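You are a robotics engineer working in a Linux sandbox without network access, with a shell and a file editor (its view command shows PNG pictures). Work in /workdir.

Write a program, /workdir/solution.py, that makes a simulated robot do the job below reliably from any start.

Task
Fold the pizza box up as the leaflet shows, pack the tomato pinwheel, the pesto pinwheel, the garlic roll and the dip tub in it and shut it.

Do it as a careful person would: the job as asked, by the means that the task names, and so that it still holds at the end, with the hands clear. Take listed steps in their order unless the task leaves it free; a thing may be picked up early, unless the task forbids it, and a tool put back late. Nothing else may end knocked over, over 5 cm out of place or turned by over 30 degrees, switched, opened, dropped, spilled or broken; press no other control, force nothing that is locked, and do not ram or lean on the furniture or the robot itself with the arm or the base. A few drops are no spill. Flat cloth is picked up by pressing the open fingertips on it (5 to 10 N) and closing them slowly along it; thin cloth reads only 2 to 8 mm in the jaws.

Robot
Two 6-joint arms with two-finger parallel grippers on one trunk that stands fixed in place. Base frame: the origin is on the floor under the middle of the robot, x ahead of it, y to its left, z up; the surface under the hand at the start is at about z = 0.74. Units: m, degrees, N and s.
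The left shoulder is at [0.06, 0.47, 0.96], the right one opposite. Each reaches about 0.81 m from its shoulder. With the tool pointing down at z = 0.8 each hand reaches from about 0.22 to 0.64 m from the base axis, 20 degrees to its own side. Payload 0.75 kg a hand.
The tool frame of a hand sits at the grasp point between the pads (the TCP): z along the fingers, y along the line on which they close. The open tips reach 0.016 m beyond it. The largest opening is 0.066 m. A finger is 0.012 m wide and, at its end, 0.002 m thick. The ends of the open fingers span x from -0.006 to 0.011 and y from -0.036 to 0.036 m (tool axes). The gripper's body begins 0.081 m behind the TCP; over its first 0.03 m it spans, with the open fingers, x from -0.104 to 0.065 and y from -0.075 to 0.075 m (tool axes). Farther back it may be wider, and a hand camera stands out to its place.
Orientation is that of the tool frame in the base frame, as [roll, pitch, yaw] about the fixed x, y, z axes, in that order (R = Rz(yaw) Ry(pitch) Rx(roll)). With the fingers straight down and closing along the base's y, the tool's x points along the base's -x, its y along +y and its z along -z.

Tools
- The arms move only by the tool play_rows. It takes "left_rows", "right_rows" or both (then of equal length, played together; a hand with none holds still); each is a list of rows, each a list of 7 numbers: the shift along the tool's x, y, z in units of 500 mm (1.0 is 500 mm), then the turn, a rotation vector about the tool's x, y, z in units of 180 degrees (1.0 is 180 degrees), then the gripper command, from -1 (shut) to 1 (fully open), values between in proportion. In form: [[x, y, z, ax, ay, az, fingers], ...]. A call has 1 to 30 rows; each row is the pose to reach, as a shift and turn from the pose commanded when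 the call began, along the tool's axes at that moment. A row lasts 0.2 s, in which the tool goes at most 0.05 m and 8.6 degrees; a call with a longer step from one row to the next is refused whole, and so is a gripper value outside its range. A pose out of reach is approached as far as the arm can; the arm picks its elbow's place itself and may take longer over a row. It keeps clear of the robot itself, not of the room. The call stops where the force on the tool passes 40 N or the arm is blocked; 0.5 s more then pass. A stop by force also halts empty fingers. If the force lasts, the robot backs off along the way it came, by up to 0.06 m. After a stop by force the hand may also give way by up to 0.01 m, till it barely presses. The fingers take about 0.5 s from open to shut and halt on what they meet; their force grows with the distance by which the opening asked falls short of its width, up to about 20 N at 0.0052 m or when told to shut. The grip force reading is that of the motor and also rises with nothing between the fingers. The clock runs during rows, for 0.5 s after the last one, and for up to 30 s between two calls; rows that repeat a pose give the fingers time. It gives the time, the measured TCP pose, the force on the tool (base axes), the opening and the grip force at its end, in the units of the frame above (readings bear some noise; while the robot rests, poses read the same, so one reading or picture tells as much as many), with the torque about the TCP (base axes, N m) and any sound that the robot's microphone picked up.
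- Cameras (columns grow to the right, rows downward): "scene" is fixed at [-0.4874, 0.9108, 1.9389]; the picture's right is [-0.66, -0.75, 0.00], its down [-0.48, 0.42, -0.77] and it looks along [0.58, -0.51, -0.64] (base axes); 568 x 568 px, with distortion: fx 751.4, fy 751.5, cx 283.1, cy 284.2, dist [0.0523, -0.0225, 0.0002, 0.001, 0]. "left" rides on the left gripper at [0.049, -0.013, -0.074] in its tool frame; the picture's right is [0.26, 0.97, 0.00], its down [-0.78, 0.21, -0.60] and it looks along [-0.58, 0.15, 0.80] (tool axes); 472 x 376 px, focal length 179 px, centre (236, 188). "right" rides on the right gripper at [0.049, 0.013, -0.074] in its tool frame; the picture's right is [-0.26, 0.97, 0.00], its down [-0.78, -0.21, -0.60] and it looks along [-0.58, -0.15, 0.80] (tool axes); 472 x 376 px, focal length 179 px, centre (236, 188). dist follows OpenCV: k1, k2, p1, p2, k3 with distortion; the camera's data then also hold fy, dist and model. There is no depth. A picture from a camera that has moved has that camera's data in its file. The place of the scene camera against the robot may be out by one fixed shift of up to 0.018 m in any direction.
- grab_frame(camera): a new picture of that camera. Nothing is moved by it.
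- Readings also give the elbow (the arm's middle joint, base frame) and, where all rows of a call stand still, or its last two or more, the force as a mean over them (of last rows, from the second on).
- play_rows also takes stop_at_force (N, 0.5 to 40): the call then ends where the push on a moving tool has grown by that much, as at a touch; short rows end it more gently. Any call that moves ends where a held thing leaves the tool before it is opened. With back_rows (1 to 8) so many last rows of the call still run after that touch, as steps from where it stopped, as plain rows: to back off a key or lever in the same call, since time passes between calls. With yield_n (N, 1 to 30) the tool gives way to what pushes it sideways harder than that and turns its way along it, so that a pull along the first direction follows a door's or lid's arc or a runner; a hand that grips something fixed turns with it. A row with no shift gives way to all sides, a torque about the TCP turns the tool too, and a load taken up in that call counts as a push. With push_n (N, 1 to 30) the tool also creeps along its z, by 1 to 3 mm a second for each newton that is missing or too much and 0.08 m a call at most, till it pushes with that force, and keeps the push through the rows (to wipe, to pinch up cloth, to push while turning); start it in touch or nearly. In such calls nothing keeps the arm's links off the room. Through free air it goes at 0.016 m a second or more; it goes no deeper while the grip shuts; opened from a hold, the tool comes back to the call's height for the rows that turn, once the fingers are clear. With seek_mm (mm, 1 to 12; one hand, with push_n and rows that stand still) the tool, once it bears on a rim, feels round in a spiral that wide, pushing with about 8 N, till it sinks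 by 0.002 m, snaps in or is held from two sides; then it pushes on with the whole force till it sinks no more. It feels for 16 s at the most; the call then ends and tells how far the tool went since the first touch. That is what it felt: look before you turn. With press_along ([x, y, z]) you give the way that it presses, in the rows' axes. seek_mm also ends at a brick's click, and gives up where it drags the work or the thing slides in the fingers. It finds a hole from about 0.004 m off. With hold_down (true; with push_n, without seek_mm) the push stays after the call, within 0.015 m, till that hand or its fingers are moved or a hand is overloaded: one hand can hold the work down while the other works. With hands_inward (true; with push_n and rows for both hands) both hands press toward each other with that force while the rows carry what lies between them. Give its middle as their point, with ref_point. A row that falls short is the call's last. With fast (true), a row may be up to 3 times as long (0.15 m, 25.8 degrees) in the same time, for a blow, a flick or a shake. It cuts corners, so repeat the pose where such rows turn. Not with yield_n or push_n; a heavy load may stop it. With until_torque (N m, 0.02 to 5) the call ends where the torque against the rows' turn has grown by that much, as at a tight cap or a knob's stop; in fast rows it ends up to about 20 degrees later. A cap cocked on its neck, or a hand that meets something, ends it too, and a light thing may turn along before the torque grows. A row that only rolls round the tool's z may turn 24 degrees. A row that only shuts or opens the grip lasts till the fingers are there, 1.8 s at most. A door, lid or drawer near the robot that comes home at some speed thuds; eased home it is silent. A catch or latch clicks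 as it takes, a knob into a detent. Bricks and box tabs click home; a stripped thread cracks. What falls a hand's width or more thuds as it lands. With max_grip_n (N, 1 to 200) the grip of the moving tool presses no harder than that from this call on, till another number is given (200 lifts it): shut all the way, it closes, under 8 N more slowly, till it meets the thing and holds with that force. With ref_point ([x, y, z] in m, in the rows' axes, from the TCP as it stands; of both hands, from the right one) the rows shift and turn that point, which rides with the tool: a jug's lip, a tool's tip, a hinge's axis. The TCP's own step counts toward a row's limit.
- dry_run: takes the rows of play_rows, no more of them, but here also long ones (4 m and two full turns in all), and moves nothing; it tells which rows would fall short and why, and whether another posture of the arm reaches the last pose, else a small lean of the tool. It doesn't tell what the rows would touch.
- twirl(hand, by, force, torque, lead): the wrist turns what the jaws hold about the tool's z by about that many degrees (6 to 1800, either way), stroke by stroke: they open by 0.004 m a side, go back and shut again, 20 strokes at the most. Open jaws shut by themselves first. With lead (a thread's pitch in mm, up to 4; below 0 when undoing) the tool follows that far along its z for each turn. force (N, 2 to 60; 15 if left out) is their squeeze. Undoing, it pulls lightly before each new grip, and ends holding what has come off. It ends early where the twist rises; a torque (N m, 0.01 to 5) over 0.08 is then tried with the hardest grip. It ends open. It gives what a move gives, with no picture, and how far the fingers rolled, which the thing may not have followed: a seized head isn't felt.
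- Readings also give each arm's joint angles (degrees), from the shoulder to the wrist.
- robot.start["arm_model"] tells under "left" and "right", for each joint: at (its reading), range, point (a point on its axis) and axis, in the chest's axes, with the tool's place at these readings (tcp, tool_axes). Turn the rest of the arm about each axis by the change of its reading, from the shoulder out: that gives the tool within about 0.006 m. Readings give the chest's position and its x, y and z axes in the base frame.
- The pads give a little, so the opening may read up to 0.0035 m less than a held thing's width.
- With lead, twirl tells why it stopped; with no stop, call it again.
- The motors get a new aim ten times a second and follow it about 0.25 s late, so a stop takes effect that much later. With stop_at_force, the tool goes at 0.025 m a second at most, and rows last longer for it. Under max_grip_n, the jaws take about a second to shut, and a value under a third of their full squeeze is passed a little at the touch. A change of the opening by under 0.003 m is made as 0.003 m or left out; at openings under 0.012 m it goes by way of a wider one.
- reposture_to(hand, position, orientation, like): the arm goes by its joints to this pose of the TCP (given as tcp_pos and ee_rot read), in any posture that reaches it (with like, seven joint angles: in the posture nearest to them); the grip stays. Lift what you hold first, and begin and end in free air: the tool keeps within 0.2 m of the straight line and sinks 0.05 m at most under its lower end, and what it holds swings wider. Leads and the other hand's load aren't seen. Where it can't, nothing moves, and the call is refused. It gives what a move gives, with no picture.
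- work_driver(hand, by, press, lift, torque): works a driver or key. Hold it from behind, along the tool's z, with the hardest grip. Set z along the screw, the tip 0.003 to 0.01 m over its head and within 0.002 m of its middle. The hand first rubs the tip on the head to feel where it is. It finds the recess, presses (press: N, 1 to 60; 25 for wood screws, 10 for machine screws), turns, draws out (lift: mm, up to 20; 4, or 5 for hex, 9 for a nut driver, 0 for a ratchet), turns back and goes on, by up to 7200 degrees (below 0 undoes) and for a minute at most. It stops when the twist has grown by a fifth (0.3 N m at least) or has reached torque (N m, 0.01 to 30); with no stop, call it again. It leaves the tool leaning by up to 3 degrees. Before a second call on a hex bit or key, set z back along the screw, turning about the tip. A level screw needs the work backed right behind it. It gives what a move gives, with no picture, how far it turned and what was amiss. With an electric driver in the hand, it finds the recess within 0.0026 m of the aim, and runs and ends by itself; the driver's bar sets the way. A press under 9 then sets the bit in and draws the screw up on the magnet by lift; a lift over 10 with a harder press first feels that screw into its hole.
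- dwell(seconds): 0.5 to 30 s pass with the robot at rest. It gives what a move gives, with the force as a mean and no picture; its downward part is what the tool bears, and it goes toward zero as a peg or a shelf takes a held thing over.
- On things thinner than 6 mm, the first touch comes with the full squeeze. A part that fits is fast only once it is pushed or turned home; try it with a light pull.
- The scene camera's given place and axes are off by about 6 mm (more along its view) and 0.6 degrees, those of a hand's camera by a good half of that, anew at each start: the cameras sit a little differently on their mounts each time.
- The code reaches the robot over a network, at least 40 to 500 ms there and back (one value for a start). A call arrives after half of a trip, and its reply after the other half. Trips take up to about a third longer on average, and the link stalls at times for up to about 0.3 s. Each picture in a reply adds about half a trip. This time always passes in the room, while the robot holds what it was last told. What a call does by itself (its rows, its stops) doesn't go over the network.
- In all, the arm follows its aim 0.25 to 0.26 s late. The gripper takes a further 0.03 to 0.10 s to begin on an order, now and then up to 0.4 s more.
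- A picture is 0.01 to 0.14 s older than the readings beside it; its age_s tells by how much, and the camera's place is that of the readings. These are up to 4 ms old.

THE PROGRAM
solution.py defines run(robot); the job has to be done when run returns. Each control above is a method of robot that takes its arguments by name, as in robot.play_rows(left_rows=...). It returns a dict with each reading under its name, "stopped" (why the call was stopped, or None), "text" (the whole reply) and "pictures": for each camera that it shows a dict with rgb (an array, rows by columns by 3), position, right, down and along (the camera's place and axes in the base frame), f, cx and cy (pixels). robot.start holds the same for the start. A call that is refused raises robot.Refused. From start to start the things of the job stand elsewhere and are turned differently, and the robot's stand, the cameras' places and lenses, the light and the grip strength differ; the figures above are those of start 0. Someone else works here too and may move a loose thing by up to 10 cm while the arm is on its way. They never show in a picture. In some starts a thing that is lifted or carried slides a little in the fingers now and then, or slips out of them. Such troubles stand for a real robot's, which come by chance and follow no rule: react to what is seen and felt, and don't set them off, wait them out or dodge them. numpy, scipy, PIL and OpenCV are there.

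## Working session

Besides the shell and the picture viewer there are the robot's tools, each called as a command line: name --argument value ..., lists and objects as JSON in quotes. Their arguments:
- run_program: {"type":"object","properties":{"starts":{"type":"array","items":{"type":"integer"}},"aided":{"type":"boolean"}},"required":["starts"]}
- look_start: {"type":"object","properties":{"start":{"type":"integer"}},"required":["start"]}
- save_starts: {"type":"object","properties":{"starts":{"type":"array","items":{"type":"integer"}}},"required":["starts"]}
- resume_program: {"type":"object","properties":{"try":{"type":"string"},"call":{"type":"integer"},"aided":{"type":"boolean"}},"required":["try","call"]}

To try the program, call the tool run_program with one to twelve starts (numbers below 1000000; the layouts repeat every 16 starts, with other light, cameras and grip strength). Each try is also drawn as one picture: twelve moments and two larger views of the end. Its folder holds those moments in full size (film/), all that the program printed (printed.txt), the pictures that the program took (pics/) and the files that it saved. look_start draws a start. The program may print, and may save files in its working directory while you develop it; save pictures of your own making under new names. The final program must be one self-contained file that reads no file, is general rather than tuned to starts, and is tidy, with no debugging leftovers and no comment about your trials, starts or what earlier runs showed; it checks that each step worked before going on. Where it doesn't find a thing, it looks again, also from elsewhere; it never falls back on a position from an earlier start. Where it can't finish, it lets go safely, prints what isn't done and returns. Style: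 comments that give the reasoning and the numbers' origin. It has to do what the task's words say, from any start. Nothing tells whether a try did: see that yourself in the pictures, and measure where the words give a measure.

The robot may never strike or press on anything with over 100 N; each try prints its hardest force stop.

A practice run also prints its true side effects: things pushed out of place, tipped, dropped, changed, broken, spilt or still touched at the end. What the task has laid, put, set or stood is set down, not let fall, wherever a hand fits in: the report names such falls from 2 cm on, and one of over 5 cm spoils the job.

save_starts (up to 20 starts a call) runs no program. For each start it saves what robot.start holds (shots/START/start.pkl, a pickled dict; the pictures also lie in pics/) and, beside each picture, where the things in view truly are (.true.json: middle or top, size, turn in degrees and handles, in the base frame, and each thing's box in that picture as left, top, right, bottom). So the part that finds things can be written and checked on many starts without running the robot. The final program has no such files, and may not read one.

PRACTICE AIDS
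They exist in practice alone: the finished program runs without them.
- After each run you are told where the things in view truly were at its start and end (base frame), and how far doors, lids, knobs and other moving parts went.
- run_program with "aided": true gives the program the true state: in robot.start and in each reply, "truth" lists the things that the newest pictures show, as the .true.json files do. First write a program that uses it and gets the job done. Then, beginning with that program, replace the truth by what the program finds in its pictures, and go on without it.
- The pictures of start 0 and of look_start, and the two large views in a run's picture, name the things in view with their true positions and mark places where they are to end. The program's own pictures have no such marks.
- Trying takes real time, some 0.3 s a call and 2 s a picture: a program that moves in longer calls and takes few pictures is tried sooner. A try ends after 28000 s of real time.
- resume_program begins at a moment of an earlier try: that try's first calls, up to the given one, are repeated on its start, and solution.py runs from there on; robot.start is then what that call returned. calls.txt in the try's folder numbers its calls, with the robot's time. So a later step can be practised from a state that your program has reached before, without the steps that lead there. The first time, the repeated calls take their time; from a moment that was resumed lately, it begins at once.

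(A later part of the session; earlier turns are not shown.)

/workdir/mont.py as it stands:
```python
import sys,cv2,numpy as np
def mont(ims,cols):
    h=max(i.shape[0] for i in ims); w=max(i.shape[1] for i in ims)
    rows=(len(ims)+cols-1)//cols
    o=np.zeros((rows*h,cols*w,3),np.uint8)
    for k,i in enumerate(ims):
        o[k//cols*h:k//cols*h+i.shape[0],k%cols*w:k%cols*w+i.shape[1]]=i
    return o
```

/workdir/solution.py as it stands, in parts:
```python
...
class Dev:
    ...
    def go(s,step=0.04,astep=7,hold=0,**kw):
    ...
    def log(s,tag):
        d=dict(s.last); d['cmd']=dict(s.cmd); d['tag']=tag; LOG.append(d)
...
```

View /workdir/v/m.png

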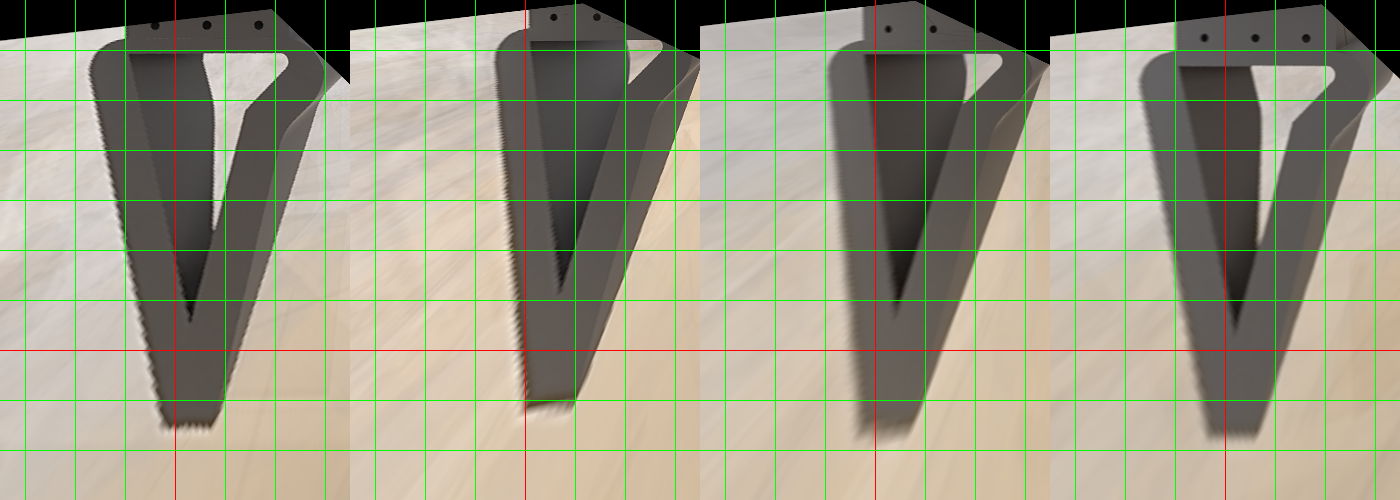

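```bash
cd /workdir; cat > src/a_math.py <<'E'
import cv2
import numpy as np
from scipy.ndimage import map_coordinates
from scipy.spatial.transform import Rotation

# Lengths are millimetres and angles degrees throughout; only the calls to the robot use metres.
HANDS = ("left", "right")
UP = np.array([0.0, 0.0, 1.0])


def turn(vec):
    return cv2.Rodrigues(np.radians(np.asarray(vec, float)))[0]


def turn_vec(R):
    return Rotation.from_matrix(R).as_rotvec(degrees=True)


def Rx(a):
    return turn([a, 0, 0])


def Ry(a):
    return turn([0, a, 0])


def Rz(a):
    return turn([0, 0, a])


def vec(*a):
    return np.array(a, float)


def norm(v):
    return float(np.linalg.norm(v))


def unit(v):
    return np.asarray(v, float) / norm(v)


def cos(a):
    return np.cos(np.radians(a))


def sin(a):
    return np.sin(np.radians(a))


def atan2(y, x):
    return np.degrees(np.arctan2(y, x))


def wrap(a):
    return (a + 180) % 360 - 180


class Trouble(Exception):
    """A step did not come out as it should."""


# ---------------------------------------------------------------- the arm

# Link lengths from robot.start["arm_model"], with all joints turned back to zero.
UPPER = vec(59.55, 0, 300)
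FORE = 300.0
WRIST_TO_TCP = 199.7
DOWN = np.diag([-1.0, 1.0, -1.0])
SHOULDER = {"left": vec(60, 470, 960), "right": vec(60, -470, 960)}


def forward(hand, q):
    """TCP, tool axes and the six joints' axes and points."""
    s = SHOULDER[hand]
    R0 = Rz(q[0])
    elbow = s + R0 @ Ry(q[1]) @ UPPER
    R2 = R0 @ Ry(q[1] + q[2])
    wrist = elbow + R2[:, 2] * FORE
    R3 = R2 @ Rz(q[3])
    R = R3 @ Ry(q[4]) @ Rz(q[5])
    axes = np.array([UP, R0[:, 1], R0[:, 1], R2[:, 2], R3[:, 1], R[:, 2]])
    return wrist + R[:, 2] * WRIST_TO_TCP, R, axes, np.array([s, s, elbow, wrist, wrist, wrist])


def inverse(hand, p, R):
    """The joints for a tool pose (elbow up, wrist bent down), or None out of reach."""
    w = p - R[:, 2] * WRIST_TO_TCP - SHOULDER[hand]
    a, skew = norm(UPPER), atan2(UPPER[0], UPPER[2])
    c = (w @ w - a * a - FORE * FORE) / (2 * a * FORE)
    if c > 0.9995:
        return None
    bend = np.degrees(np.arccos(c))
    q0 = atan2(w[1], w[0])
    q1 = atan2(np.hypot(w[0], w[1]), w[2]) - atan2(FORE * sin(bend), a + FORE * c) - skew
    M = (Rz(q0) @ Ry(q1 + bend + skew)).T @ R
    q4 = np.degrees(np.arccos(np.clip(M[2, 2], -1, 1)))
    return vec(q0, q1, bend + skew, atan2(M[1, 2], M[0, 2]), q4, atan2(M[2, 1], -M[2, 0]))


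def weight_torque(hand, q):
    """Rough torque of the arm's own weight on each joint (N m): three lumps, upper arm to hand."""
    _, R, axes, at = forward(hand, q)
    torque = np.zeros(6)
    for last, kg, c in ((1, 0.8, 0.3 * at[1] + 0.7 * at[2]), (2, 0.75, 0.4 * at[2] + 0.6 * at[3]),
                        (5, 0.9, at[3] + 90 * R[:, 2] - 12 * R[:, 0])):
        arm = (c - at[:last + 1]) / 1000
        torque[:last + 1] += 9.81 * kg * (axes[:last + 1, 1] * arm[:, 0] - axes[:last + 1, 0] * arm[:, 1])
    return torque


def tool(azimuth, lean, roll=0.0):
    """Fingers leaning from straight down toward an azimuth; at roll 0 the camera is underneath."""
    return Rz(azimuth) @ Ry(-lean) @ DOWN @ Rz(roll)


def aimed(azimuth, lean, closing):
    """As tool(), rolled so that the tool's y lies as nearly as it can along `closing`."""
    z = tool(azimuth, lean)[:, 2]
    y = unit(closing - z * (z @ closing))
    return np.array([np.cross(y, z), y, z]).T


E
cat > src/b_box.py <<'E'
# ---------------------------------------------------------------- the box

# Box frame: origin on the table under the middle of the base, +y toward the front wall, -y toward
# the lid, +x toward the side that is far from the robot. Outlines are those of the flat blank.
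CARD = 3.0


def mirror(outline):
    return [(-x, y) for x, y in outline[::-1]]


def both(half):
    return half + mirror(half)


def blank():
    """name: (parent, a point of its crease, the crease's axis for folding inward, outline)."""
    panels = {
        "base": (None, (0, 0), (0, 0), both([(81.5, -86.5), (81.5, 86.5)])),
        "front": ("base", (0, 86.5), (1, 0), both([(81.6, 86.5), (81.6, 136.5)])),
        "top": ("front", (0, 136.5), (1, 0), both([(78, 136.5), (78, 143.6)])),
        "inner": ("top", (0, 143.6), (1, 0),
                  both([(78, 143.6), (75.5, 192), (62, 192), (60, 195), (29, 195), (27, 192)])),
        "back": ("base", (0, -86.5), (-1, 0), both([(81.4, -136.6), (81.4, -86.5)])),
        "lid": ("back", (0, -136.6), (-1, 0), both([(77.2, -299), (77.3, -136.6)])),
        "flap": ("lid", (0, -299), (-1, 0), both([(60, -340.3), (71, -299)])),
    }
    for s, side in ((1, "far"), (-1, "near")):
        f = (lambda outline: outline) if s > 0 else mirror
        panels[side] = ("base", (81.5 * s, 0), (0, -s),
                        f([(81.5, -83.3), (131.5, -83.3), (131.5, 83.3), (81.5, 83.3)]))
        panels[side + " front ear"] = (side, (0, 83.3), (1, 0), f(
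            [(84.9, 83.3), (129.7, 83.3), (129.7, 123.8), (119, 142.4), (84.9, 142.4)]))
        panels[side + " back ear"] = (side, (0, -83.3), (-1, 0), f(
            [(84.9, -139.4), (119.2, -139.4), (129.7, -120), (129.7, -83.3), (84.9, -83.3)]))
        panels[side + " wing"] = ("lid", (77.3 * s, 0), (0, -s), f(
            [(77.3, -291), (117.9, -275.5), (118, -188), (109.8, -169.3), (101.4, -156.6),
             (93.5, -148.6), (86, -143.3), (77.3, -141.8)]))
    return {k: (v[0], vec(*v[1], CARD / 2), vec(*v[2], 0), np.array(v[3], float)) for k, v in panels.items()}


PANELS = blank()
NAMES = list(PANELS)
SLOT = [(26.8, 77), (26.8, 81.5), (63.2, 81.5), (63.2, 77)]


def inside(outline, p):
    a, b = outline[:, None], np.roll(outline, -1, 0)[:, None]
    across = (a[..., 1] > p[:, 1]) != (b[..., 1] > p[:, 1])
    x = a[..., 0] + (b[..., 0] - a[..., 0]) * (p[:, 1] - a[..., 1]) / (b[..., 1] - a[..., 1] + 1e-9)
    return (across & (p[:, 0] < x)).sum(0) % 2 == 1


def edge_samples():
    """Points every 4 mm along the panels' rims: panel, place, outward normal, the panel beyond a crease."""
    rims = [(n, PANELS[n][3]) for n in NAMES] + [("base", np.array(s)) for s in (SLOT, mirror(SLOT))]
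    panel, place, normal, beyond = [], [], [], []
    for name, outline in rims:
        for a, b in zip(outline, np.roll(outline, -1, 0)):
            length = norm(b - a)
            if length < 4:
                continue
            count, t = max(1, int(length / 4)), (b - a) / length
            p = a + np.outer(1.5 + (np.arange(count) + 0.5) / count * (length - 3), t)
            n = vec(t[1], -t[0])
            other = np.full(count, -1)
            for k, m in enumerate(NAMES):
                if m != name:
                    other[inside(PANELS[m][3], p + n)] = k
            panel += [NAMES.index(name)] * count
            place += list(p)
            normal += [n] * count
            beyond += list(other)
    return np.array(panel), np.array(place), np.array(normal), np.array(beyond)


EDGE_PANEL, EDGE_PLACE, EDGE_NORMAL, EDGE_BEYOND = edge_samples()


def ancestry():
    moves = np.zeros((len(NAMES), len(NAMES)), bool)
    for i, name in enumerate(NAMES):
        while name != "base":
            moves[i, NAMES.index(name)] = True
            name = PANELS[name][0]
    return moves


MOVED_BY = ancestry()


def fold(angles, R=np.eye(3), t=np.zeros(3)):
    """For each panel the map (R, t) from the flat blank to its folded place."""
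    out = {"base": (R, t)}
    for name, (parent, pivot, axis, _) in PANELS.items():
        if parent:
            Rp, tp = out[parent]
            Q = turn(axis * angles.get(name, 0.0))
            out[name] = (Rp @ Q, tp + Rp @ (pivot - Q @ pivot))
    return out


E
cat > src/c_est.py <<'E'
# ---------------------------------------------------------------- seeing


class Camera:
    """A picture with the place it was taken from."""

    def __init__(self, name, pic, q=None):
        self.name, self.q, self.rgb = name, q, np.asarray(pic["rgb"])
        self.given = (np.array(pic["position"]) * 1000, np.array([pic["right"], pic["down"], pic["along"]]).T)
        self.p, self.R = self.given
        self.f = vec(pic["f"], pic.get("fy", pic["f"]))
        self.centre = vec(pic["cx"], pic["cy"]) - 0.5
        self.dist = np.array(pic["dist"]) if "dist" in pic else None
        im = self.rgb.astype(np.float32)
        self.light = cv2.GaussianBlur(im.mean(2), (0, 0), 0.7)
        # Card is far redder than it is blue; the table, the leaflet and the robot are grey.
        self.brown = cv2.GaussianBlur(im[..., 0] - im[..., 2], (0, 0), 0.7)

    def project(self, P):
        Q = (P - self.p) @ self.R
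        x = Q[..., :2] / np.maximum(Q[..., 2:], 1.0)
        if self.dist is not None:
            k1, k2, p1, p2, k3 = self.dist
            r2, a, b = np.minimum((x * x).sum(-1, keepdims=True), 1), x[..., :1], x[..., 1:]
            x = x * (1 + r2 * (k1 + r2 * (k2 + r2 * k3))) + np.concatenate(
                [2 * p1 * a * b + p2 * (r2 + 2 * a * a), p1 * (r2 + 2 * b * b) + 2 * p2 * a * b], -1)
        return x * self.f + self.centre

    def sample(self, image, u, outside=np.nan):
        return map_coordinates(image, [u[..., 1], u[..., 0]], order=1, cval=outside)


# Layout of the estimate: for each arm 6 joint offsets, 2 flexes under weight and the camera's seat
# (shift, turn); the scene camera's seat; the box's x, y, table height and yaw; one angle a crease.
ARM_AT = {"left": 0, "right": 14}
SCENE_AT, BOX_AT, CREASE_AT = 28, 34, 38
STATE = CREASE_AT + len(NAMES)


class Estimate:
    """All that is only known from pictures, as one Gaussian, updated picture by picture."""

    def __init__(self):
        arm = [0.7, 0.5, 0.5, 2.0, 0.7, 4.0, 0.05, 0.1, 2.2, 2.2, 2.2, 0.4, 0.4, 0.4]
        spread = vec(*arm, *arm, 12, 12, 12, 0.7, 0.7, 0.7, 20, 20, 0.5, 4, *[0.02] * len(NAMES))
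        self.x, self.C = np.zeros(STATE), np.diag(spread ** 2)
        self.x[BOX_AT + 2] = 740

    def joint_error(self, hand, q, x=None):
        x = (self.x if x is None else x)[ARM_AT[hand]:]
        return x[:6] + vec(0, x[6], x[7], 0, 0, 0) * weight_torque(hand, q)

    def box(self, x=None):
        x = self.x if x is None else x
        return Rz(x[BOX_AT + 3]), x[BOX_AT:BOX_AT + 3].copy()

    def angles(self, x=None):
        return dict(zip(NAMES, (self.x if x is None else x)[CREASE_AT:STATE]))

    def panels(self, x=None):
        return fold(self.angles(x), *self.box(x))

    def reset(self, i, value, spread):
        self.x[i] = value
        self.C[i, :] = self.C[:, i] = 0
        self.C[i, i] = spread ** 2

    def expect(self, name, angle, spread):
        self.reset(CREASE_AT + NAMES.index(name), angle, spread)

    def shaken(self, shift, yaw):
        for i, s in ((0, shift), (1, shift), (3, yaw)):
            self.C[BOX_AT + i, BOX_AT + i] += s * s

    def seat(self, cam, x):
        """Put the camera where x says (x[STATE:] is this picture's own small error).

        Returns the screws (index, turn axis, point, shift) by which the entries of x move it."""
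        p, R = cam.given
        eye, none = np.eye(3), np.zeros(3)
        if cam.name == "scene":
            i, pivot, frame, screws = SCENE_AT, p, eye, []
        else:
            a = ARM_AT[cam.name]
            p0, R0 = forward(cam.name, cam.q)[:2]
            pivot, frame, axes, at = forward(cam.name, cam.q + self.joint_error(cam.name, cam.q, x))
            p, R, i = pivot + frame @ R0.T @ (p - p0), frame @ R0.T @ R, a + 8
            load = weight_torque(cam.name, cam.q)
            screws = [(a + j, axes[j], at[j], none) for j in range(6)]
            screws += [(a + 5 + j, axes[j] * load[j], at[j], none) for j in (1, 2)]
        for first, axes in ((i, frame), (STATE, eye)):
            p, R = p + axes @ x[first:first + 3], turn(axes @ x[first + 3:first + 6]) @ R
            screws += [(first + j, none, p, axes[:, j]) for j in range(3)]
            screws += [(first + 3 + j, axes[:, j], p, none) for j in range(3)]
        cam.p, cam.R = p, R
        return screws

    def place(self, cam):
        self.seat(cam, np.r_[self.x, np.zeros(6)])
        return cam

    def rims(self, cam, x):
        """The rim samples on the faces that look toward the camera: places and outward normals."""
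        panels = self.panels(x)
        P, N = np.zeros((len(EDGE_PANEL), 3)), np.zeros((len(EDGE_PANEL), 3))
        facing = np.zeros(len(EDGE_PANEL))
        for k, name in enumerate(NAMES):
            R, t = panels[name]
            m = EDGE_PANEL == k
            mid = EDGE_PLACE[m] @ R[:, :2].T + R[:, 2] * CARD / 2 + t
            facing[m] = (cam.p - mid) @ R[:, 2] / np.linalg.norm(cam.p - mid, axis=1)
            P[m] = mid + np.outer(np.sign(facing[m]), R[:, 2] * CARD / 2)
            N[m] = EDGE_NORMAL[m] @ R[:, :2].T
        return panels, P, N, facing

    @staticmethod
    def crossings(cam, panels, P):
        """For the sight line to each point: is card in front of it, is card behind it?"""
        ray = P - cam.p
        depth = np.linalg.norm(ray, axis=1)
        before, behind = np.zeros(len(P), bool), np.zeros(len(P), bool)
        for name, (R, t) in panels.items():
            o, d = (cam.p - t) @ R, ray @ R
            s = (CARD / 2 - o[2]) / np.where(abs(d[:, 2]) < 1e-6, 1e-6, d[:, 2])
            hit = (s > 0) & inside(PANELS[name][3], o[:2] + s[:, None] * d[:, :2])
            before |= hit & (s * depth < depth - 2)
            behind |= hit & (s * depth >= depth - 2)
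        return before, behind

    def update(self, cam, hidden=None, rounds=7):
        """Pull the estimate onto the card's edges in a picture. Returns (matched, expected) samples."""
        own = [0.2] * 3 + [0.01] * 3 if cam.name == "scene" else [0.7] * 3 + [0.15] * 3
        prior = np.r_[self.x, np.zeros(6)]
        C = np.zeros((STATE + 6, STATE + 6))
        C[:STATE, :STATE], C[STATE:, STATE:] = self.C, np.diag(vec(*own) ** 2)
        info, x, wide = np.linalg.inv(C), prior.copy(), C
        level = np.percentile(cam.brown, 92)
        robot = cv2.dilate((cv2.blur(cam.light, (7, 7)) < 48).astype(np.float32), np.ones((5, 5)))
        for k in range(rounds):
            screws = self.seat(cam, x)
            panels, P, N, facing = self.rims(cam, x)
            u = cam.project(P)
            ok = (EDGE_BEYOND < 0) & ((P - cam.p) @ cam.R[:, 2] > 25) & (abs(facing) > 0.12)
            ok &= cam.sample(robot, u, 1) == 0
            i = np.flatnonzero(ok)
            before, behind = self.crossings(cam, panels, P[i] + N[i] * 1.5)
            i = i[~before & ~behind]
            P, N, u = P[i], N[i], u[i]
            if len(i) < 8:
                return 0, len(i)
            D = np.stack([cam.project(P + e * 0.1) - u for e in np.eye(3)], -1) * 10
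            tangent = np.cross(np.array([panels[n][0][:, 2] for n in NAMES])[EDGE_PANEL[i]], N)
            n = np.einsum("nij,nj->ni", D, tangent)[:, ::-1] * [1, -1]
            n /= np.linalg.norm(n, axis=1)[:, None] + 1e-9
            n *= np.sign(np.einsum("ni,nij,nj->n", n, D, N))[:, None]
            g = np.einsum("ni,nij->nj", n, D)
            J = np.zeros((len(i), STATE + 6))
            swing = lambda axis, at: (g * np.cross(np.radians(axis), P - at)).sum(1)
            for j, axis, at, shift in screws:
                J[:, j] = -swing(axis, at) - g @ shift
            J[:, BOX_AT:BOX_AT + 3] = g
            J[:, BOX_AT + 3] = swing(UP, x[BOX_AT:BOX_AT + 3])
            for j, name in enumerate(NAMES):
                R, t = panels[name]
                J[:, CREASE_AT + j] = swing(R @ PANELS[name][2], R @ PANELS[name][1] + t) * MOVED_BY[EDGE_PANEL[i], j]
            # Search as far as the doubt that is left; it is narrowed from round to round.
            reach = np.clip(2.5 * np.sqrt(((J @ wide) * J).sum(1)), 2.5, 30)
            s = np.arange(-np.ceil(reach.max()) - 1.5, np.ceil(reach.max()) + 1.6, 0.5)
            line = u[:, None] + s[:, None] * n[:, None]
            profile = cam.sample(cam.brown, line)
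            fall, s = np.nan_to_num(profile[:, :-4] - profile[:, 4:]), s[2:-2]
            fall[cam.sample(robot, line[:, 2:-2], 1) > 0] = 0
            best = np.argmax(fall * np.exp(-0.4 * (s / reach[:, None]) ** 2) * (abs(s) <= reach[:, None]), 1)
            best, row = np.clip(best, 1, len(s) - 2), np.arange(len(i))
            a, b, c = fall[row, best - 1], fall[row, best], fall[row, best + 1]
            miss = s[best] + 0.5 * np.clip((a - c) / (2 * np.minimum(a - 2 * b + c, -1e-6)), -1, 1)
            found = (b > 0.2 * level) & (a > 0) & (c > 0)
            step, scale = np.zeros(STATE + 6), np.maximum(0.6, reach / 5)
            for _ in range(5):
                # Neighbouring samples share their errors, so four of them count as one.
                w = found / (1 + ((miss - J @ step) / scale) ** 2) ** 1.5 / scale ** 2 / 4
                H = info + J.T @ (J * w[:, None])
                step = np.linalg.solve(H, J.T @ (w * miss) + info @ (prior - x))
            x = x + step
            post = np.linalg.inv(H)
            wide = post + C * 0.3 ** (k + 1)
        good = found & (abs(miss - J @ step) < 1.2)
        self.seat(cam, x)
        self.x, self.C = x[:STATE], (post + post.T)[:STATE, :STATE] / 2
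        cam.fit = (u, miss[:, None] * n + u, found, good, i)
        return int(good.sum()), len(i)


E
cat > src/d_move.py <<'E'
# ---------------------------------------------------------------- moving

# Where a joint comes to rest against its command (degrees), after rising and after falling:
# a fixed part plus a part per N m of the arm's weight. Measured on slow steps in free air.
TRAIL_RISING = (vec(-0.18, -0.27, -0.49, -0.15, -0.25, -0.1), vec(0, 0.061, 0.11, 0, 0.27, 0))
TRAIL_FALLING = (vec(0.17, 0.62, 0.21, 0.15, 0.19, 0.1), vec(0, 0.242, 0.167, 0, 0.27, 0))
# The middle of the line between the two fingertips, in tool axes.
TIP = vec(2.5, 0, 16)
OPEN = 66.0


class Arm:
    def __init__(self, hand, reading, estimate):
        self.hand, self.est = hand, estimate
        self.read(reading)
        self.goal, self.way, self.trim = self.q.copy(), np.zeros(6), np.zeros(6)
        self.sent = forward(hand, self.q - self.trail(self.q))[:2]
        self.gap = OPEN

    def read(self, r):
        h = self.hand
        p, R = np.array(r[h + "_tcp_pos"]) * 1000, Rotation.from_euler("xyz", r[h + "_ee_rot"], degrees=True)
        self.q = inverse(h, p, R.as_matrix())
        if self.q is None:
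            self.q = np.delete(r[h + "_joint angles"], 2) * (vec(-1, 1, 1, -1, 1, -1) if h == "left" else 1)
        self.force, self.width = np.array(r[h + "_force"]), r[h + "_grip_width"] * 1000

    def trail(self, q):
        load = weight_torque(self.hand, q)
        rising, falling = (a + b * load for a, b in (TRAIL_RISING, TRAIL_FALLING))
        return (rising * (1 + self.way) + falling * (1 - self.way)) / 2

    def pose(self, q=None):
        """Where the fingertips truly are, and the tool's true axes."""
        q = self.q if q is None else q
        p, R = forward(self.hand, q + self.est.joint_error(self.hand, q))[:2]
        return p + R @ TIP, R

    def aim(self):
        return self.pose(self.goal)

    def joints_for(self, p, R):
        q = inverse(self.hand, p - R @ TIP, R)
        if q is None:
            raise Trouble(f"the {self.hand} arm can't reach {np.round(p)}")
        return q - self.est.joint_error(self.hand, q)

    def command(self, q):
        """The pose to send so that the joints come to rest at q, given the way each one turns."""
        self.way = np.clip(self.way + (q - self.goal) / 0.06, -1, 1)
        self.goal = q
        return forward(self.hand, q - self.trail(q) + self.trim)[:2]


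class Rig:
    """The robot with both arms steered by true fingertip poses."""

    def __init__(self, robot):
        self.robot, self.est = robot, Estimate()
        self.arm = {h: Arm(h, robot.start, self.est) for h in HANDS}

    def took(self, reply):
        self.reply = reply
        for arm in self.arm.values():
            arm.read(reply)

    def anchor(self, hand, p, R):
        """Rows are relative to the last command, so set that once by an absolute move."""
        arm = self.arm[hand]
        arm.goal, arm.trim = arm.q, np.zeros(6)
        p, R = arm.sent = arm.command(arm.joints_for(p, R))
        self.took(self.robot.reposture_to(hand=hand, position=(p / 1000).tolist(),
                                          orientation=Rotation.from_matrix(R).as_euler("xyz", degrees=True).tolist()))

    def play(self, tracks, **options):
        """tracks: for each hand a list of (joints, gap), one a row. Returns why it stopped, or None."""
        count = max(len(t) for t in tracks.values())
        poses = {h: [self.arm[h].sent + (self.arm[h].gap,)] for h in tracks}
        for k in range(count):
            new = {h: self.arm[h].command(t[min(k, len(t) - 1)][0]) + (t[min(k, len(t) - 1)][1],)
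                   for h, t in tracks.items()}
            # The limits of a row are 50 mm and 8.6 degrees.
            parts = int(np.ceil(max(1, *(max(norm(new[h][0] - poses[h][-1][0]) / 48,
                                             norm(turn_vec(poses[h][-1][1].T @ new[h][1])) / 8.3) for h in tracks))))
            for h, (p, R, gap) in new.items():
                p0, R0, _ = poses[h][-1]
                w = turn_vec(R0.T @ R)
                poses[h] += [(p0 + (p - p0) * j / parts, R0 @ turn(w * j / parts), gap) for j in range(1, parts + 1)]
        for first in range(1, len(poses[h]), 30):
            rows = {}
            for h in tracks:
                arm, part = self.arm[h], poses[h][first:first + 30]
                p0, R0 = arm.sent
                rows[h + "_rows"] = [np.r_[R0.T @ (p - p0) / 500, turn_vec(R0.T @ R) / 180,
                                           np.clip(2 * gap / OPEN - 1, -1, 1)].tolist() for p, R, gap in part]
                arm.sent, arm.gap = part[-1][:2], part[-1][2]
            self.took(self.robot.play_rows(**rows, **options))
            if self.reply["stopped"]:
                return self.reply["stopped"]
        return None

    def track(self, hand, points, step):
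        """Rows along straight lines through (tip, axes[, gap]) points, `step` mm a row."""
        arm = self.arm[hand]
        (p0, R0), gap0, rows = arm.aim(), arm.gap, []
        for point in points:
            p, R, gap = point[0], point[1], point[2] if len(point) > 2 else gap0
            w = turn_vec(R0.T @ R)
            n = int(np.ceil(max(norm(p - p0) / step, norm(w) / min(7.0, step * 0.6), abs(gap - gap0) / 20, 1e-3)))
            rows += [(arm.joints_for(p0 + (p - p0) * k / n, R0 @ turn(w * k / n)), gap0 + (gap - gap0) * k / n)
                     for k in range(1, n + 1)]
            p0, R0, gap0 = p, R, gap
        if step < 8:
            # Take up the joints' friction before the tips have anywhere to go.
            lead = rows[0][0] - arm.goal
            rows.insert(0, (arm.goal + np.clip(lead, -0.12, 0.12), arm.gap))
        return rows

    def move(self, step=35.0, rest=0, options={}, **paths):
        tracks = {h: self.track(h, path, step) for h, path in paths.items()}
        return self.play({h: t + t[-1:] * rest for h, t in tracks.items()}, **options)

    def look(self, name):
        pic = self.robot.grab_frame(camera=name)["pictures"][name]
        return self.est.place(Camera(name, pic, self.arm[name].q if name in HANDS else None))


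E
cat > src/dev.py <<'E'
# ---- dev helpers
import pickle, base64, time, traceback, zlib
np.set_printoptions(precision=1, suppress=True, linewidth=220)
_LOG=[]; _TXT=open('log.txt','w'); _ST={'calls':0,'truth':{}, 'ck':{}}
SHORT={'right side':'near','left side':'far','right front ear':'near front ear','left front ear':'far front ear','right back ear':'near back ear','left back ear':'far back ear','front wall':'front','wall top':'top','inner wall':'inner','back wall':'back','lid':'lid','lid flap':'flap','right lid wing':'near wing','left lid wing':'far wing'}
def say(*a):
    print(f"[{_ST['calls']}]",*[round(float(x),1) if isinstance(x,(float,np.floating)) else x for x in a],file=_TXT,flush=True)
class Spy:
    def __init__(s,r):
        s.r=r; s.start=r.start; s.Refused=r.Refused; s.note(r.start)
    def note(s,d):
        for t in d.get('truth',[]) or []:
            n=t['name'].replace('pizza box ',''); t=dict(t); t['call']=_ST['calls']; _ST['truth'][SHORT.get(n,n)]=t
    def __getattr__(s,n):
        def f(**k):
            d=getattr(s.r,n)(**k); _ST['calls']+=1; s.note(d)
            e={a:b for a,b in d.items() if a not in('pictures','text')}; e['fn']=n; e['call']=_ST['calls']
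            e['pictures']={c:{a:b for a,b in p.items() if a!='rgb'} for c,p in d.get('pictures',{}).items()}
            rig=_ST.get('rig')
            if rig: e['x']=rig.est.x.copy(); e['arm']={h:(a.goal.copy(),a.way.copy(),a.sent,a.q.copy()) for h,a in rig.arm.items()}
            if n=='grab_frame' and rig: e['C']=rig.est.C.astype(np.float64); e['jpg']=cv2.imencode('.png',d['pictures'][k['camera']]['rgb'])[1]
            _LOG.append(e)
            ex=[l for l in d.get('text','').split('\n') if not l.startswith(('left','right','time','chest','taken'))]
            if d.get('stopped') or any(ex): say('   !!',n,d.get('stopped'),ex)
            return d
        return f
def truth(*names):
    T=_ST['truth']; o=[]
    for n in names or [k for k in NAMES if k in T]:
        if n in T and 'now' in T[n]:
            if names or abs(T[n]['now'])>.5: o.append(f"{n}={T[n]['now']:.0f}"+('' if _ST['calls']-T[n]['call']<3 else '(old)'))
    b=T.get('pizza box')
    if b: o.append(f"box {np.array(b['centre'])*1000} {wrap(b['yaw']+180)} tilt {b.get('tilt')}"+('' if _ST['calls']-b['call']<3 else '(old)'))
    return ' '.join(o)
def checkpoint(rig,name):
    r=rig.robot; rig.robot=None
    _ST['ck'][name]=(_ST['calls'],pickle.dumps(rig.state() if hasattr(rig,'state') else {k:v for k,v in vars(rig).items() if k not in('arm','est','robot','reply')}|{'arm':{h:{k:v for k,v in vars(a).items() if k!='est'} for h,a in rig.arm.items()},'est':vars(rig.est)})); rig.robot=r
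    say('== checkpoint',name,'call',_ST['calls'],'t',rig.reply.get('time'))
def restore(rig):
    if RESUME is None: return False
    _ST['calls']=RESUME[0]; S=pickle.loads(zlib.decompress(base64.b64decode(RESUME[1])))
    vars(rig.est).update(S.pop('est'))
    for h,a in S.pop('arm').items(): vars(rig.arm[h]).update(a)
    vars(rig).update(S); rig.reply=rig.robot.start; return True
def dump():
    pickle.dump(_LOG,open('log.pkl','wb')); pickle.dump(_ST['ck'],open('ck.pkl','wb'))
def where(rig,h,tag=''):
    B,c=rig.est.box(); a=rig.arm[h]; p=B.T@(a.pose()[0]-c); g=B.T@(a.aim()[0]-c)
    say(tag,h,'tip',p,'off',p-g,'F',B.T@a.force,'w',a.width)
def run(robot):
    try: main(Spy(robot))
    except Exception: say(traceback.format_exc()); print('CRASH',traceback.format_exc()[-300:])
    finally: dump()
E
cat > build.py <<'E'
#!/usr/bin/env python3
"""build.py EXP [run checkpoint] : dev solution.py from src/[a-z]_*.py + dev.py + src/EXP.py"""
import sys,glob,pickle,base64,zlib
s=''.join(open(f).read() for f in sorted(glob.glob('src/[a-y]_*.py')))
res=None
if len(sys.argv)>2:
    run=glob.glob(f'runs/{sys.argv[2]}*')[0]
    n,st=pickle.load(open(run+'/ck.pkl','rb'))[sys.argv[3]]; res=(n,base64.b64encode(zlib.compress(st)).decode()); print('resume',run,n)
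s+=f'RESUME={res!r}\n'+open('src/dev.py').read()+open(f'src/{sys.argv[1]}.py').read()
compile(s,'solution.py','exec'); open('solution.py','w').write(s)
E
chmod +x build.py
cat > lib.py <<'E'
import glob as _g,pickle,sys
for _f in sorted(_g.glob('/workdir/src/[a-y]_*.py')): exec(compile(open(_f).read(),_f,'exec'))
from mont import mont
np.set_printoptions(precision=1, suppress=True, linewidth=220)
def rundir(r): return sorted(_g.glob(f'/workdir/runs/{r}*'))[0]
def load(r): return pickle.load(open(rundir(r)+'/log.pkl','rb'))
def camof(e):
    (name,p),=e['pictures'].items(); p=dict(p); p['rgb']=cv2.imdecode(e['jpg'],1)
    est=Estimate(); est.x=e['x'].copy(); est.C=e['C'].copy()
    return est,est.place(Camera(name,p,e['arm'][name][3] if name in HANDS else None))
E
cat > src/x1.py <<'E'
PARK={'left':(vec(330,400,980),tool(-10,10)),'right':(vec(330,-400,980),tool(10,10))}
def calib(rig):
    b=_ST['truth']['pizza box']; e=rig.est
    e.x[BOX_AT:BOX_AT+2]=np.array(b['centre'][:2])*1000; e.x[BOX_AT+3]=wrap(b['yaw']+180)
    for h in HANDS: rig.anchor(h,*PARK[h])
    say('scene',e.update(rig.look('scene')))
    for h,s in(('right',-1),('left',1)):
        for y,x,z,az,lean,roll in [(110,-30,130,55,0,0),(60,-70,90,20,25,-40),(60,30,90,90,25,40),(0,-40,70,50,35,60),(20,40,70,50,35,-60),(100,-90,60,45,5,70),(90,60,60,45,15,-50)]:
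            B,c=e.box(); p=c+B@vec(x,y*s-(40 if s<0 else 0),z); R=tool(-s*az,lean,roll*s)
            try: rig.move(**{h:[(p,R)]},rest=1)
            except Trouble as t: say(t); continue
            where(rig,h); say(e.update(rig.look(h)),e.x[ARM_AT[h]:][:14],e.x[BOX_AT:BOX_AT+4])
        rig.move(**{h:[PARK[h]]})
    say(np.sqrt(np.diag(e.C))[:38])
def P(rig,x,y,z):
    B,c=rig.est.box(); return c+B@vec(x,y,z)
def main(robot):
    rig=_ST['rig']=Rig(robot); e=rig.est
    if not restore(rig):
        calib(rig); checkpoint(rig,'cal')
    B,c=e.box()
    RL=B@tool(-60,30)
    rig.move(left=[(P(rig,20,50,40),RL,0)]); where(rig,'left')
    for z in(12,8,5,3,1,-1,-3,-6,-9,-12):
        rig.move(step=3,left=[(P(rig,20,50,z),RL)]); where(rig,'left',z)
    R=B@aimed(20,35,vec(1,0,0))
    say(inverse('right',P(rig,-140,-20,0),R))
    rig.move(right=[(P(rig,-142,-20,40),R,0)]); where(rig,'right')
    for z in(12,6,3,1,-1,-3):
        rig.move(step=3,right=[(P(rig,-142,-20,z),R)]); where(rig,'right',z)
    checkpoint(rig,'touch')
    for x,z in[(-137,-1),(-133,-1),(-130,-1),(-127,-1),(-126,3),(-125,7),(-123,13),(-119,20),(-112,28),(-100,35),(-85,38)]:
        rig.move(step=3,right=[(P(rig,x,-20,z),R)]); where(rig,'right',(x,z)); rig.look('scene'); say(truth('near'))
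    rig.move(step=10,right=[(P(rig,-135,-20,45),R)]); rig.look('scene'); say(truth('near'))
    rig.took(robot.dwell(seconds=10)); rig.look('scene'); say(truth('near'))
E
./build.py x1
```

```text
(no output)
```

run_program --starts '[13]' --aided true

```text
start 13: the program ran to its end; ended at 123 s after 77 calls; force stops 0; side effects: pizza box is still touched; picture: runs/005_start13/film.png
truly, at the start (base frame, m): pizza box middle [0.416, -0.017, 0.741], turned -172.0 degrees; tomato pinwheel middle [0.354, 0.251, 0.764], turned -53.0 degrees; pizza box inside top [0.416, -0.019, 0.743], turned -172.0 degrees; pesto pinwheel middle [0.406, 0.321, 0.764], turned 77.0 degrees; garlic roll middle [0.473, 0.264, 0.767], turned -83.0 degrees; dip tub middle [0.523, 0.335, 0.767], turned -83.0 degrees; serving board middle [0.437, 0.293, 0.746], turned -83.0 degrees; pizza box right side middle [0.31, -0.032, 0.741], turned to 0.0 degrees (shut 90.0, open 0.0); pizza box right front ear middle [0.294, 0.079, 0.741], turned to -0.0 degrees (shut 90.0, open 0.0); pizza box right back ear middle [0.327, -0.142, 0.741], turned to 0.0 degrees (shut 90.0, open 0.0); pizza box front wall middle [0.399, 0.094, 0.741], turned to -0.0 degrees (shut 90.0, open 0.0); pizza box back wall middle [0.432, -0.127, 0.741], turned to -0.0 degrees (shut 90.0, open 0.0); pizza box wall top middle [0.395, 0.122, 0.741], turned to -0.0 degrees (shut 90.0, open 0.0); pizza box inner wall middle [0.391, 0.149, 0.741], turned to 0.0 degrees (shut 90.0, open 0.0); pizza box right lid wing middle [0.353, -0.25, 0.741], turned to 0.0 degrees (shut 90.0, open 0.0); pizza box left side middle [0.521, -0.001, 0.741], turned to 0.0 degrees (shut 90.0, open 0.0)
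truly, at the end (base frame, m): pizza box middle [0.423, -0.025, 0.741], turned -172.0 degrees; tomato pinwheel middle [0.354, 0.251, 0.764], turned -53.0 degrees; pizza box inside top [0.423, -0.027, 0.743], turned -172.0 degrees; pesto pinwheel middle [0.406, 0.321, 0.764], turned 77.0 degrees; garlic roll middle [0.473, 0.264, 0.767], turned -83.0 degrees; dip tub middle [0.523, 0.335, 0.767], turned -83.0 degrees; pizza box front wall middle [0.407, 0.085, 0.742], turned to 0.0 degrees (shut 90.0, open 0.0); pizza box wall top middle [0.403, 0.114, 0.742], turned to -0.0 degrees (shut 90.0, open 0.0); pizza box left side middle [0.528, -0.01, 0.741], turned to 0.0 degrees (shut 90.0, open 0.0); pizza box left front ear middle [0.513, 0.101, 0.742], turned to 0.0 degrees (shut 90.0, open 0.0); pizza box inner wall middle [0.399, 0.141, 0.742], turned to -0.0 degrees (shut 90.0, open 0.0); pizza box right back ear middle [0.333, -0.15, 0.742], turned to 0.0 degrees (shut 90.0, open 0.0); pizza box right side middle [0.317, -0.04, 0.742], turned to 0.1 degrees (shut 90.0, open 0.0); pizza box right front ear middle [0.302, 0.071, 0.742], turned to 0.0 degrees (shut 90.0, open 0.0); pizza box back wall middle [0.438, -0.136, 0.741], turned to 0.0 degrees (shut 90.0, open 0.0); pizza box left back ear middle [0.544, -0.121, 0.742], turned to 0.0 degrees (shut 90.0, open 0.0)
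truly, parts that move: pizza box right side turns from 90 (shut) to 0 (open) degrees: 0 at the start, 0 to 0.1 on the way, 0.1 at the end; pizza box right front ear turns from 90 (shut) to 0 (open) degrees: -0 at the start, -0 to -0 on the way, 0 at the end; pizza box right back ear turns from 90 (shut) to 0 (open) degrees: 0 at the start, 0 to 0 on the way, 0 at the end; pizza box front wall turns from 90 (shut) to 0 (open) degrees: -0 at the start, -0 to -0 on the way, 0 at the end; pizza box back wall turns from 90 (shut) to 0 (open) degrees: -0 at the start, -0 to -0 on the way, 0 at the end; pizza box wall top turns from 90 (shut) to 0 (open) degrees: -0 at the start, -0 to -0 on the way, -0 at the end; pizza box inner wall turns from 90 (shut) to 0 (open) degrees: 0 at the start, 0 to 0 on the way, -0 at the end; pizza box right lid wing turns from 90 (shut) to 0 (open) degrees: 0 at the start, 0 to 0 on the way, 0 at the end
```

```bash
cd /workdir; cat $(ls -d runs/* | tail -1)/log.txt
```

```text
[3] scene (464, 486)
[4]  right tip [ -29.8 -150.8  130.5] off [ 0.2 -0.8  0.5] F [-7.6 -4.9 -0.1] w 66.1
[5] (291, 324) [ 0.4  0.1 -0.1 -1.6 -0.4 -0.9  0.  -0.  -0.4  0.4  0.6  0.1 -0.1 -0. ] [416.2 -19.4 740.    8.8]
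[6]  right tip [ -72.  -100.1   89.2] off [-2.  -0.1 -0.8] F [1.8 0.3 3.9] w 66.1
[7] (196, 226) [ 0.5  0.1 -0.1 -1.9 -0.6 -0.6  0.  -0.   0.6  0.2  0.8 -0.1  0.1 -0. ] [416.5 -19.6 740.    8.7]
[8]  right tip [  29.2 -100.9   90.3] off [-0.8 -0.9  0.3] F [-8.  -3.4  0.9] w 66.1
[9] (218, 280) [ 0.9  0.1 -0.3 -1.9 -0.2 -0.2  0.  -0.   0.5 -0.1  2.1 -0.1 -0.   0. ] [416.3 -18.3 740.1   8.5]
[10]  right tip [-40.5 -40.6  69.7] off [-0.5 -0.6 -0.3] F [ 5.9  5.  -3.6] w 66.1
[11] (174, 177) [ 0.9  0.  -0.3 -1.9 -0.3 -0.   0.  -0.   0.6 -0.1  2.2 -0.  -0.1  0. ] [416.  -18.  740.    8.4]
[12]  right tip [ 40.2 -59.9  70.3] off [0.2 0.1 0.3] F [-7.6 -3.7  1.8] w 66.1
[13] (119, 132) [ 0.9  0.  -0.3 -1.9 -0.3 -0.1  0.  -0.   0.4 -0.3  2.1 -0.  -0.1  0. ] [416.4 -18.  740.    8.5]
[14]  right tip [ -91.9 -141.3   59.7] off [-1.9 -1.3 -0.3] F [ 6.1  3.9 -4.2] w 66.1
[15] (235, 262) [ 0.9 -0.  -0.4 -1.9 -0.3 -0.2  0.  -0.   0.4 -0.2  2.1 -0.  -0.1  0. ] [416.4 -18.  740.    8.5]
[16]  right tip [  61.  -129.4   60.3] off [1.  0.6 0.3] F [-8.1 -3.5  0.7] w 66.1
[17] (121, 124) [ 0.9 -0.  -0.3 -1.9 -0.3 -0.1  0.  -0.   0.5 -0.2  2.  -0.  -0.1  0. ] [416.2 -18.2 740.    8.4]
[19]  left tip [-30.5 110.3 128.2] off [-0.5  0.3 -1.8] F [-2.8  5.4  0.2] w 66.1
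[20] (280, 329) [-0.4 -0.  -0.1  0.9  0.1  4.7 -0.  -0.  -0.5 -0.2 -0.2 -0.   0.1  0.1] [414.9 -16.9 740.    8.6]
[21]  left tip [-70.6  61.6  89.1] off [-0.6  1.6 -0.9] F [-1.7  5.6  2. ] w 66.1
[22] (166, 197) [-0.7  0.1 -0.2  0.8 -0.1  4.5  0.  -0.   2.   1.  -1.1 -0.3  0.2  0. ] [414.4 -16.1 740.    8.7]
[23]  left tip [30.7 60.6 90. ] off [ 0.7  0.6 -0. ] F [-8.   6.  -0.3] w 66.1
[24] (231, 284) [-0.5  0.2 -0.2  0.9 -0.3  4.9  0.  -0.   1.4  0.9 -1.  -0.3  0.4  0. ] [416.6 -16.8 740.    8.4]
[25]  left tip [-40.2   1.   69.6] off [-0.2  1.  -0.4] F [ 0.4 -0.8  2.3] w 66.1
[26] (223, 234) [-0.4  0.2 -0.2  0.9 -0.3  5.   0.  -0.   1.2  0.8 -1.4 -0.3  0.5  0. ] [416.9 -17.  740.    8.4]
[27]  left tip [40.7 20.2 70.6] off [0.7 0.2 0.6] F [-5.9  7.   1.1] w 66.1
[28] (143, 146) [-0.4  0.3 -0.3  0.9 -0.4  5.2  0.  -0.1  0.7  0.9 -1.4 -0.3  0.5  0. ] [417.5 -17.1 739.9   8.3]
[29]  left tip [-88.9 100.9  60.3] off [1.1 0.9 0.3] F [ 4.2 -7.8 -3.1] w 66.1
[30] (238, 265) [-0.4  0.3 -0.3  0.9 -0.4  5.2  0.  -0.1  0.6  1.  -1.7 -0.3  0.5  0. ] [417.6 -17.1 739.9   8.3]
[31]  left tip [60.3 90.6 59.5] off [ 0.3  0.6 -0.5] F [-6.4  7.8  0.6] w 66.1
[32] (121, 146) [-0.4  0.3 -0.3  0.9 -0.4  5.2  0.  -0.   0.7  1.  -1.7 -0.3  0.5  0. ] [417.7 -16.9 740.    8.2]
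[33] [0.1 0.3 0.3 0.1 0.2 0.4 0.  0.1 0.4 0.6 0.9 0.1 0.1 0.4 0.1 0.3 0.3 0.1 0.2 0.4 0.  0.1 0.4 0.5 0.9 0.1 0.1 0.4 2.6 1.8 2.7 0.1 0.2 0.1 1.1 1.3 0.5 0.1]
[33] == checkpoint cal call 33 t 65.7
[34]  left tip [18.4 49.7 42.2] off [-1.6 -0.3  2.2] F [-4.1  6.4  2. ] w 0.0
[35] 12 left tip [18.1 49.1 11.5] off [-1.9 -0.9 -0.5] F [-4.3  6.2  2.6] w 0.0
[36] 8 left tip [18.2 49.1  7.9] off [-1.8 -0.9 -0.1] F [-3.5  6.4  4.4] w 0.0
[37] 5 left tip [18.4 48.5  5.7] off [-1.6 -1.5  0.7] F [-4.4  6.   4.8] w 0.0
[38] 3 left tip [19.5 46.9  5.7] off [-0.5 -3.1  2.7] F [-5.1  6.5  4.8] w 0.0
[39] 1 left tip [20.2 45.9  5.7] off [ 0.2 -4.1  4.7] F [-2.4  4.1  6.1] w 0.0
[40] -1 left tip [20.4 45.5  5.5] off [ 0.4 -4.5  6.5] F [-5.6  7.2  9.7] w 0.0
[41] -3 left tip [20.8 44.6  5.5] off [ 0.8 -5.4  8.5] F [-6.7  7.2 10.2] w 0.0
[42] -6 left tip [21.6 43.5  5.3] off [ 1.6 -6.5 11.3] F [-5.9  8.9 13.2] w 0.0
[43] -9 left tip [22.9 41.3  5.5] off [ 2.9 -8.7 14.5] F [-5.7  8.2 14.8] w 0.0
[44] -12 left tip [23.8 40.3  5.4] off [ 3.8 -9.7 17.4] F [-6.1  8.8 17.5] w 0.0
[44] [  71.4   37.1  112.8  -83.    23.3 -126.1]
[45]  right tip [-140.7  -83.6   79.4] off [  1.3 -63.6  39.3] F [-2.9 -5.8  1.5] w 7.9
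[46] 12 right tip [-140.6  -81.9   71. ] off [  1.4 -61.9  59. ] F [-2.8 -3.8  2.3] w 0.0
[47] 6 right tip [-140.8  -84.1   65.4] off [  1.2 -64.1  59.4] F [-3.6 -3.5  3. ] w 0.0
[48] 3 right tip [-139.9  -84.4   64.3] off [  2.1 -64.4  61.3] F [-1.5 -0.9  3. ] w 0.0
[49] 1 right tip [-139.3  -84.3   62.6] off [  2.7 -64.3  61.6] F [-2.4 -0.4  3.2] w 0.0
[50] -1 right tip [-139.4  -84.7   60.5] off [  2.6 -64.7  61.5] F [-2.3 -1.9  3.2] w 0.0
[51] -3 right tip [-139.5  -83.2   59.8] off [  2.5 -63.2  62.8] F [-1.6 -2.5  2.5] w 0.0
[51] == checkpoint touch call 51 t 92.7
[52] (-137, -1) right tip [-134.8  -78.    64.7] off [  2.2 -58.   65.7] F [-0.8 -1.2 -3.7] w 0.0
[53] near=0 box [422. -25. 741.] 8.0 tilt 0
[54] (-133, -1) right tip [-129.1  -82.1   60.6] off [  3.9 -62.1  61.6] F [-2.1 -0.8  2.8] w 0.0
[55] near=0 box [422. -25. 741.] 8.0 tilt 0
[56] (-130, -1) right tip [-126.5  -83.    58.7] off [  3.5 -63.   59.7] F [-3.1 -4.9  1.3] w 0.0
[57] near=0 box [422. -25. 741.] 8.0 tilt 0
[58] (-127, -1) right tip [-124.   -81.9   59.1] off [  3.  -61.9  60.1] F [-4.1 -4.6  1.5] w 0.0
[59] near=0 box [422. -25. 741.] 8.0 tilt 0
[60] (-126, 3) right tip [-122.8  -76.1   63.7] off [  3.2 -56.1  60.7] F [ 0.3  0.4 -5.2] w 0.0
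[61] near=0 box [422. -25. 741.] 8.0 tilt 0
[62] (-125, 7) right tip [-121.6  -74.5   68. ] off [  3.4 -54.5  61. ] F [-0.9 -0.1 -5.1] w 0.0
[63] near=0 box [422. -25. 741.] 8.0 tilt 0
[64] (-123, 13) right tip [-118.2  -74.3   73.8] off [  4.8 -54.3  60.7] F [ 1.1  0.4 -4.4] w 0.0
[65] near=0 box [422. -25. 741.] 8.0 tilt 0
[66] (-119, 20) right tip [-115.   -71.6   80.3] off [  4.  -51.6  60.3] F [ 0.1 -1.  -5.1] w 0.0
[67] near=0 box [422. -25. 741.] 8.0 tilt 0
[68] (-112, 28) right tip [-108.4  -67.9   88.1] off [  3.6 -47.9  60.1] F [-0.4  0.3 -4.6] w 0.0
[69] near=0 box [422. -25. 741.] 8.0 tilt 0
[70] (-100, 35) right tip [-96.1 -60.9 100.2] off [  3.9 -40.9  65.2] F [-1.3 -0.9 -2.8] w 0.0
[71] near=0 box [423. -25. 741.] 8.0 tilt 0
[72] (-85, 38) right tip [-82.4 -63.1  94.1] off [  2.6 -43.1  56. ] F [-4.9 -4.2  1.5] w 0.0
[73] near=0 box [423. -25. 741.] 8.0 tilt 0
[75] near=0 box [423. -25. 741.] 8.0 tilt 0
[77] near=0 box [423. -25. 741.] 8.0 tilt 0
```

```bash
cd /workdir; python3 -c "
from lib import *
L=load('005')
print({k:v for k,v in L[44].items() if k not in('x','arm','truth')})
cv2.imwrite('v/m.png',mont([cv2.imread(rundir('005')+'/pics/'+f) for f in sorted(__import__('os').listdir(rundir('005')+'/pics')) if 'scene.png' in f][1:3]+[cv2.imread('shots/3/pics/000_scene.png')],3))
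"
```

```text
{'stopped': None, 'time': 85.2, 'left_tcp_pos': [0.432, 0.0347, 0.7607], 'left_ee_rot': [-176.0, 31.5, 135.5], 'left_force': [-5.9, 6.2, 15.8], 'left_torque': [0.2, 0.14, -0.06], 'left_grip_width': 0.0, 'left_grip_force': 25.8, 'left_joint angles': [48.9, 43.5, 0.0, 90.0, 6.7, 15.0, -2.8], 'left_elbow': [0.224, 0.2819, 1.1368], 'right_tcp_pos': [0.2866, -0.1349, 0.8309], 'right_ee_rot': [151.5, -6.1, 112.1], 'right_force': [-2.0, -6.2, 1.5], 'right_torque': [0.21, 0.07, 0.03], 'right_grip_width': 0.0079, 'right_grip_force': 0.0, 'right_joint angles': [62.7, 13.5, 0.0, 127.4, -47.0, 19.1, 174.3], 'right_elbow': [0.119, -0.3558, 1.2378], 'right hand out of reach, approached as far as the arm can': 'row 13 (row 13: joint 6 at its end (1 is at the shoulder); short by 0.022 m and 5.0 degrees)', "right joints allow a turn about the tool's z of": [0.0, -350.0], 'chest position': [-0.0004, 0.0001, 0.9599], 'chest axes': [[1.0, 0.0, 0.0003], [0.0, 1.0, -0.0001], [-0.0003, 0.0001, 1.0]], 'fn': 'play_rows', 'call': 45, 'pictures': {}}
```

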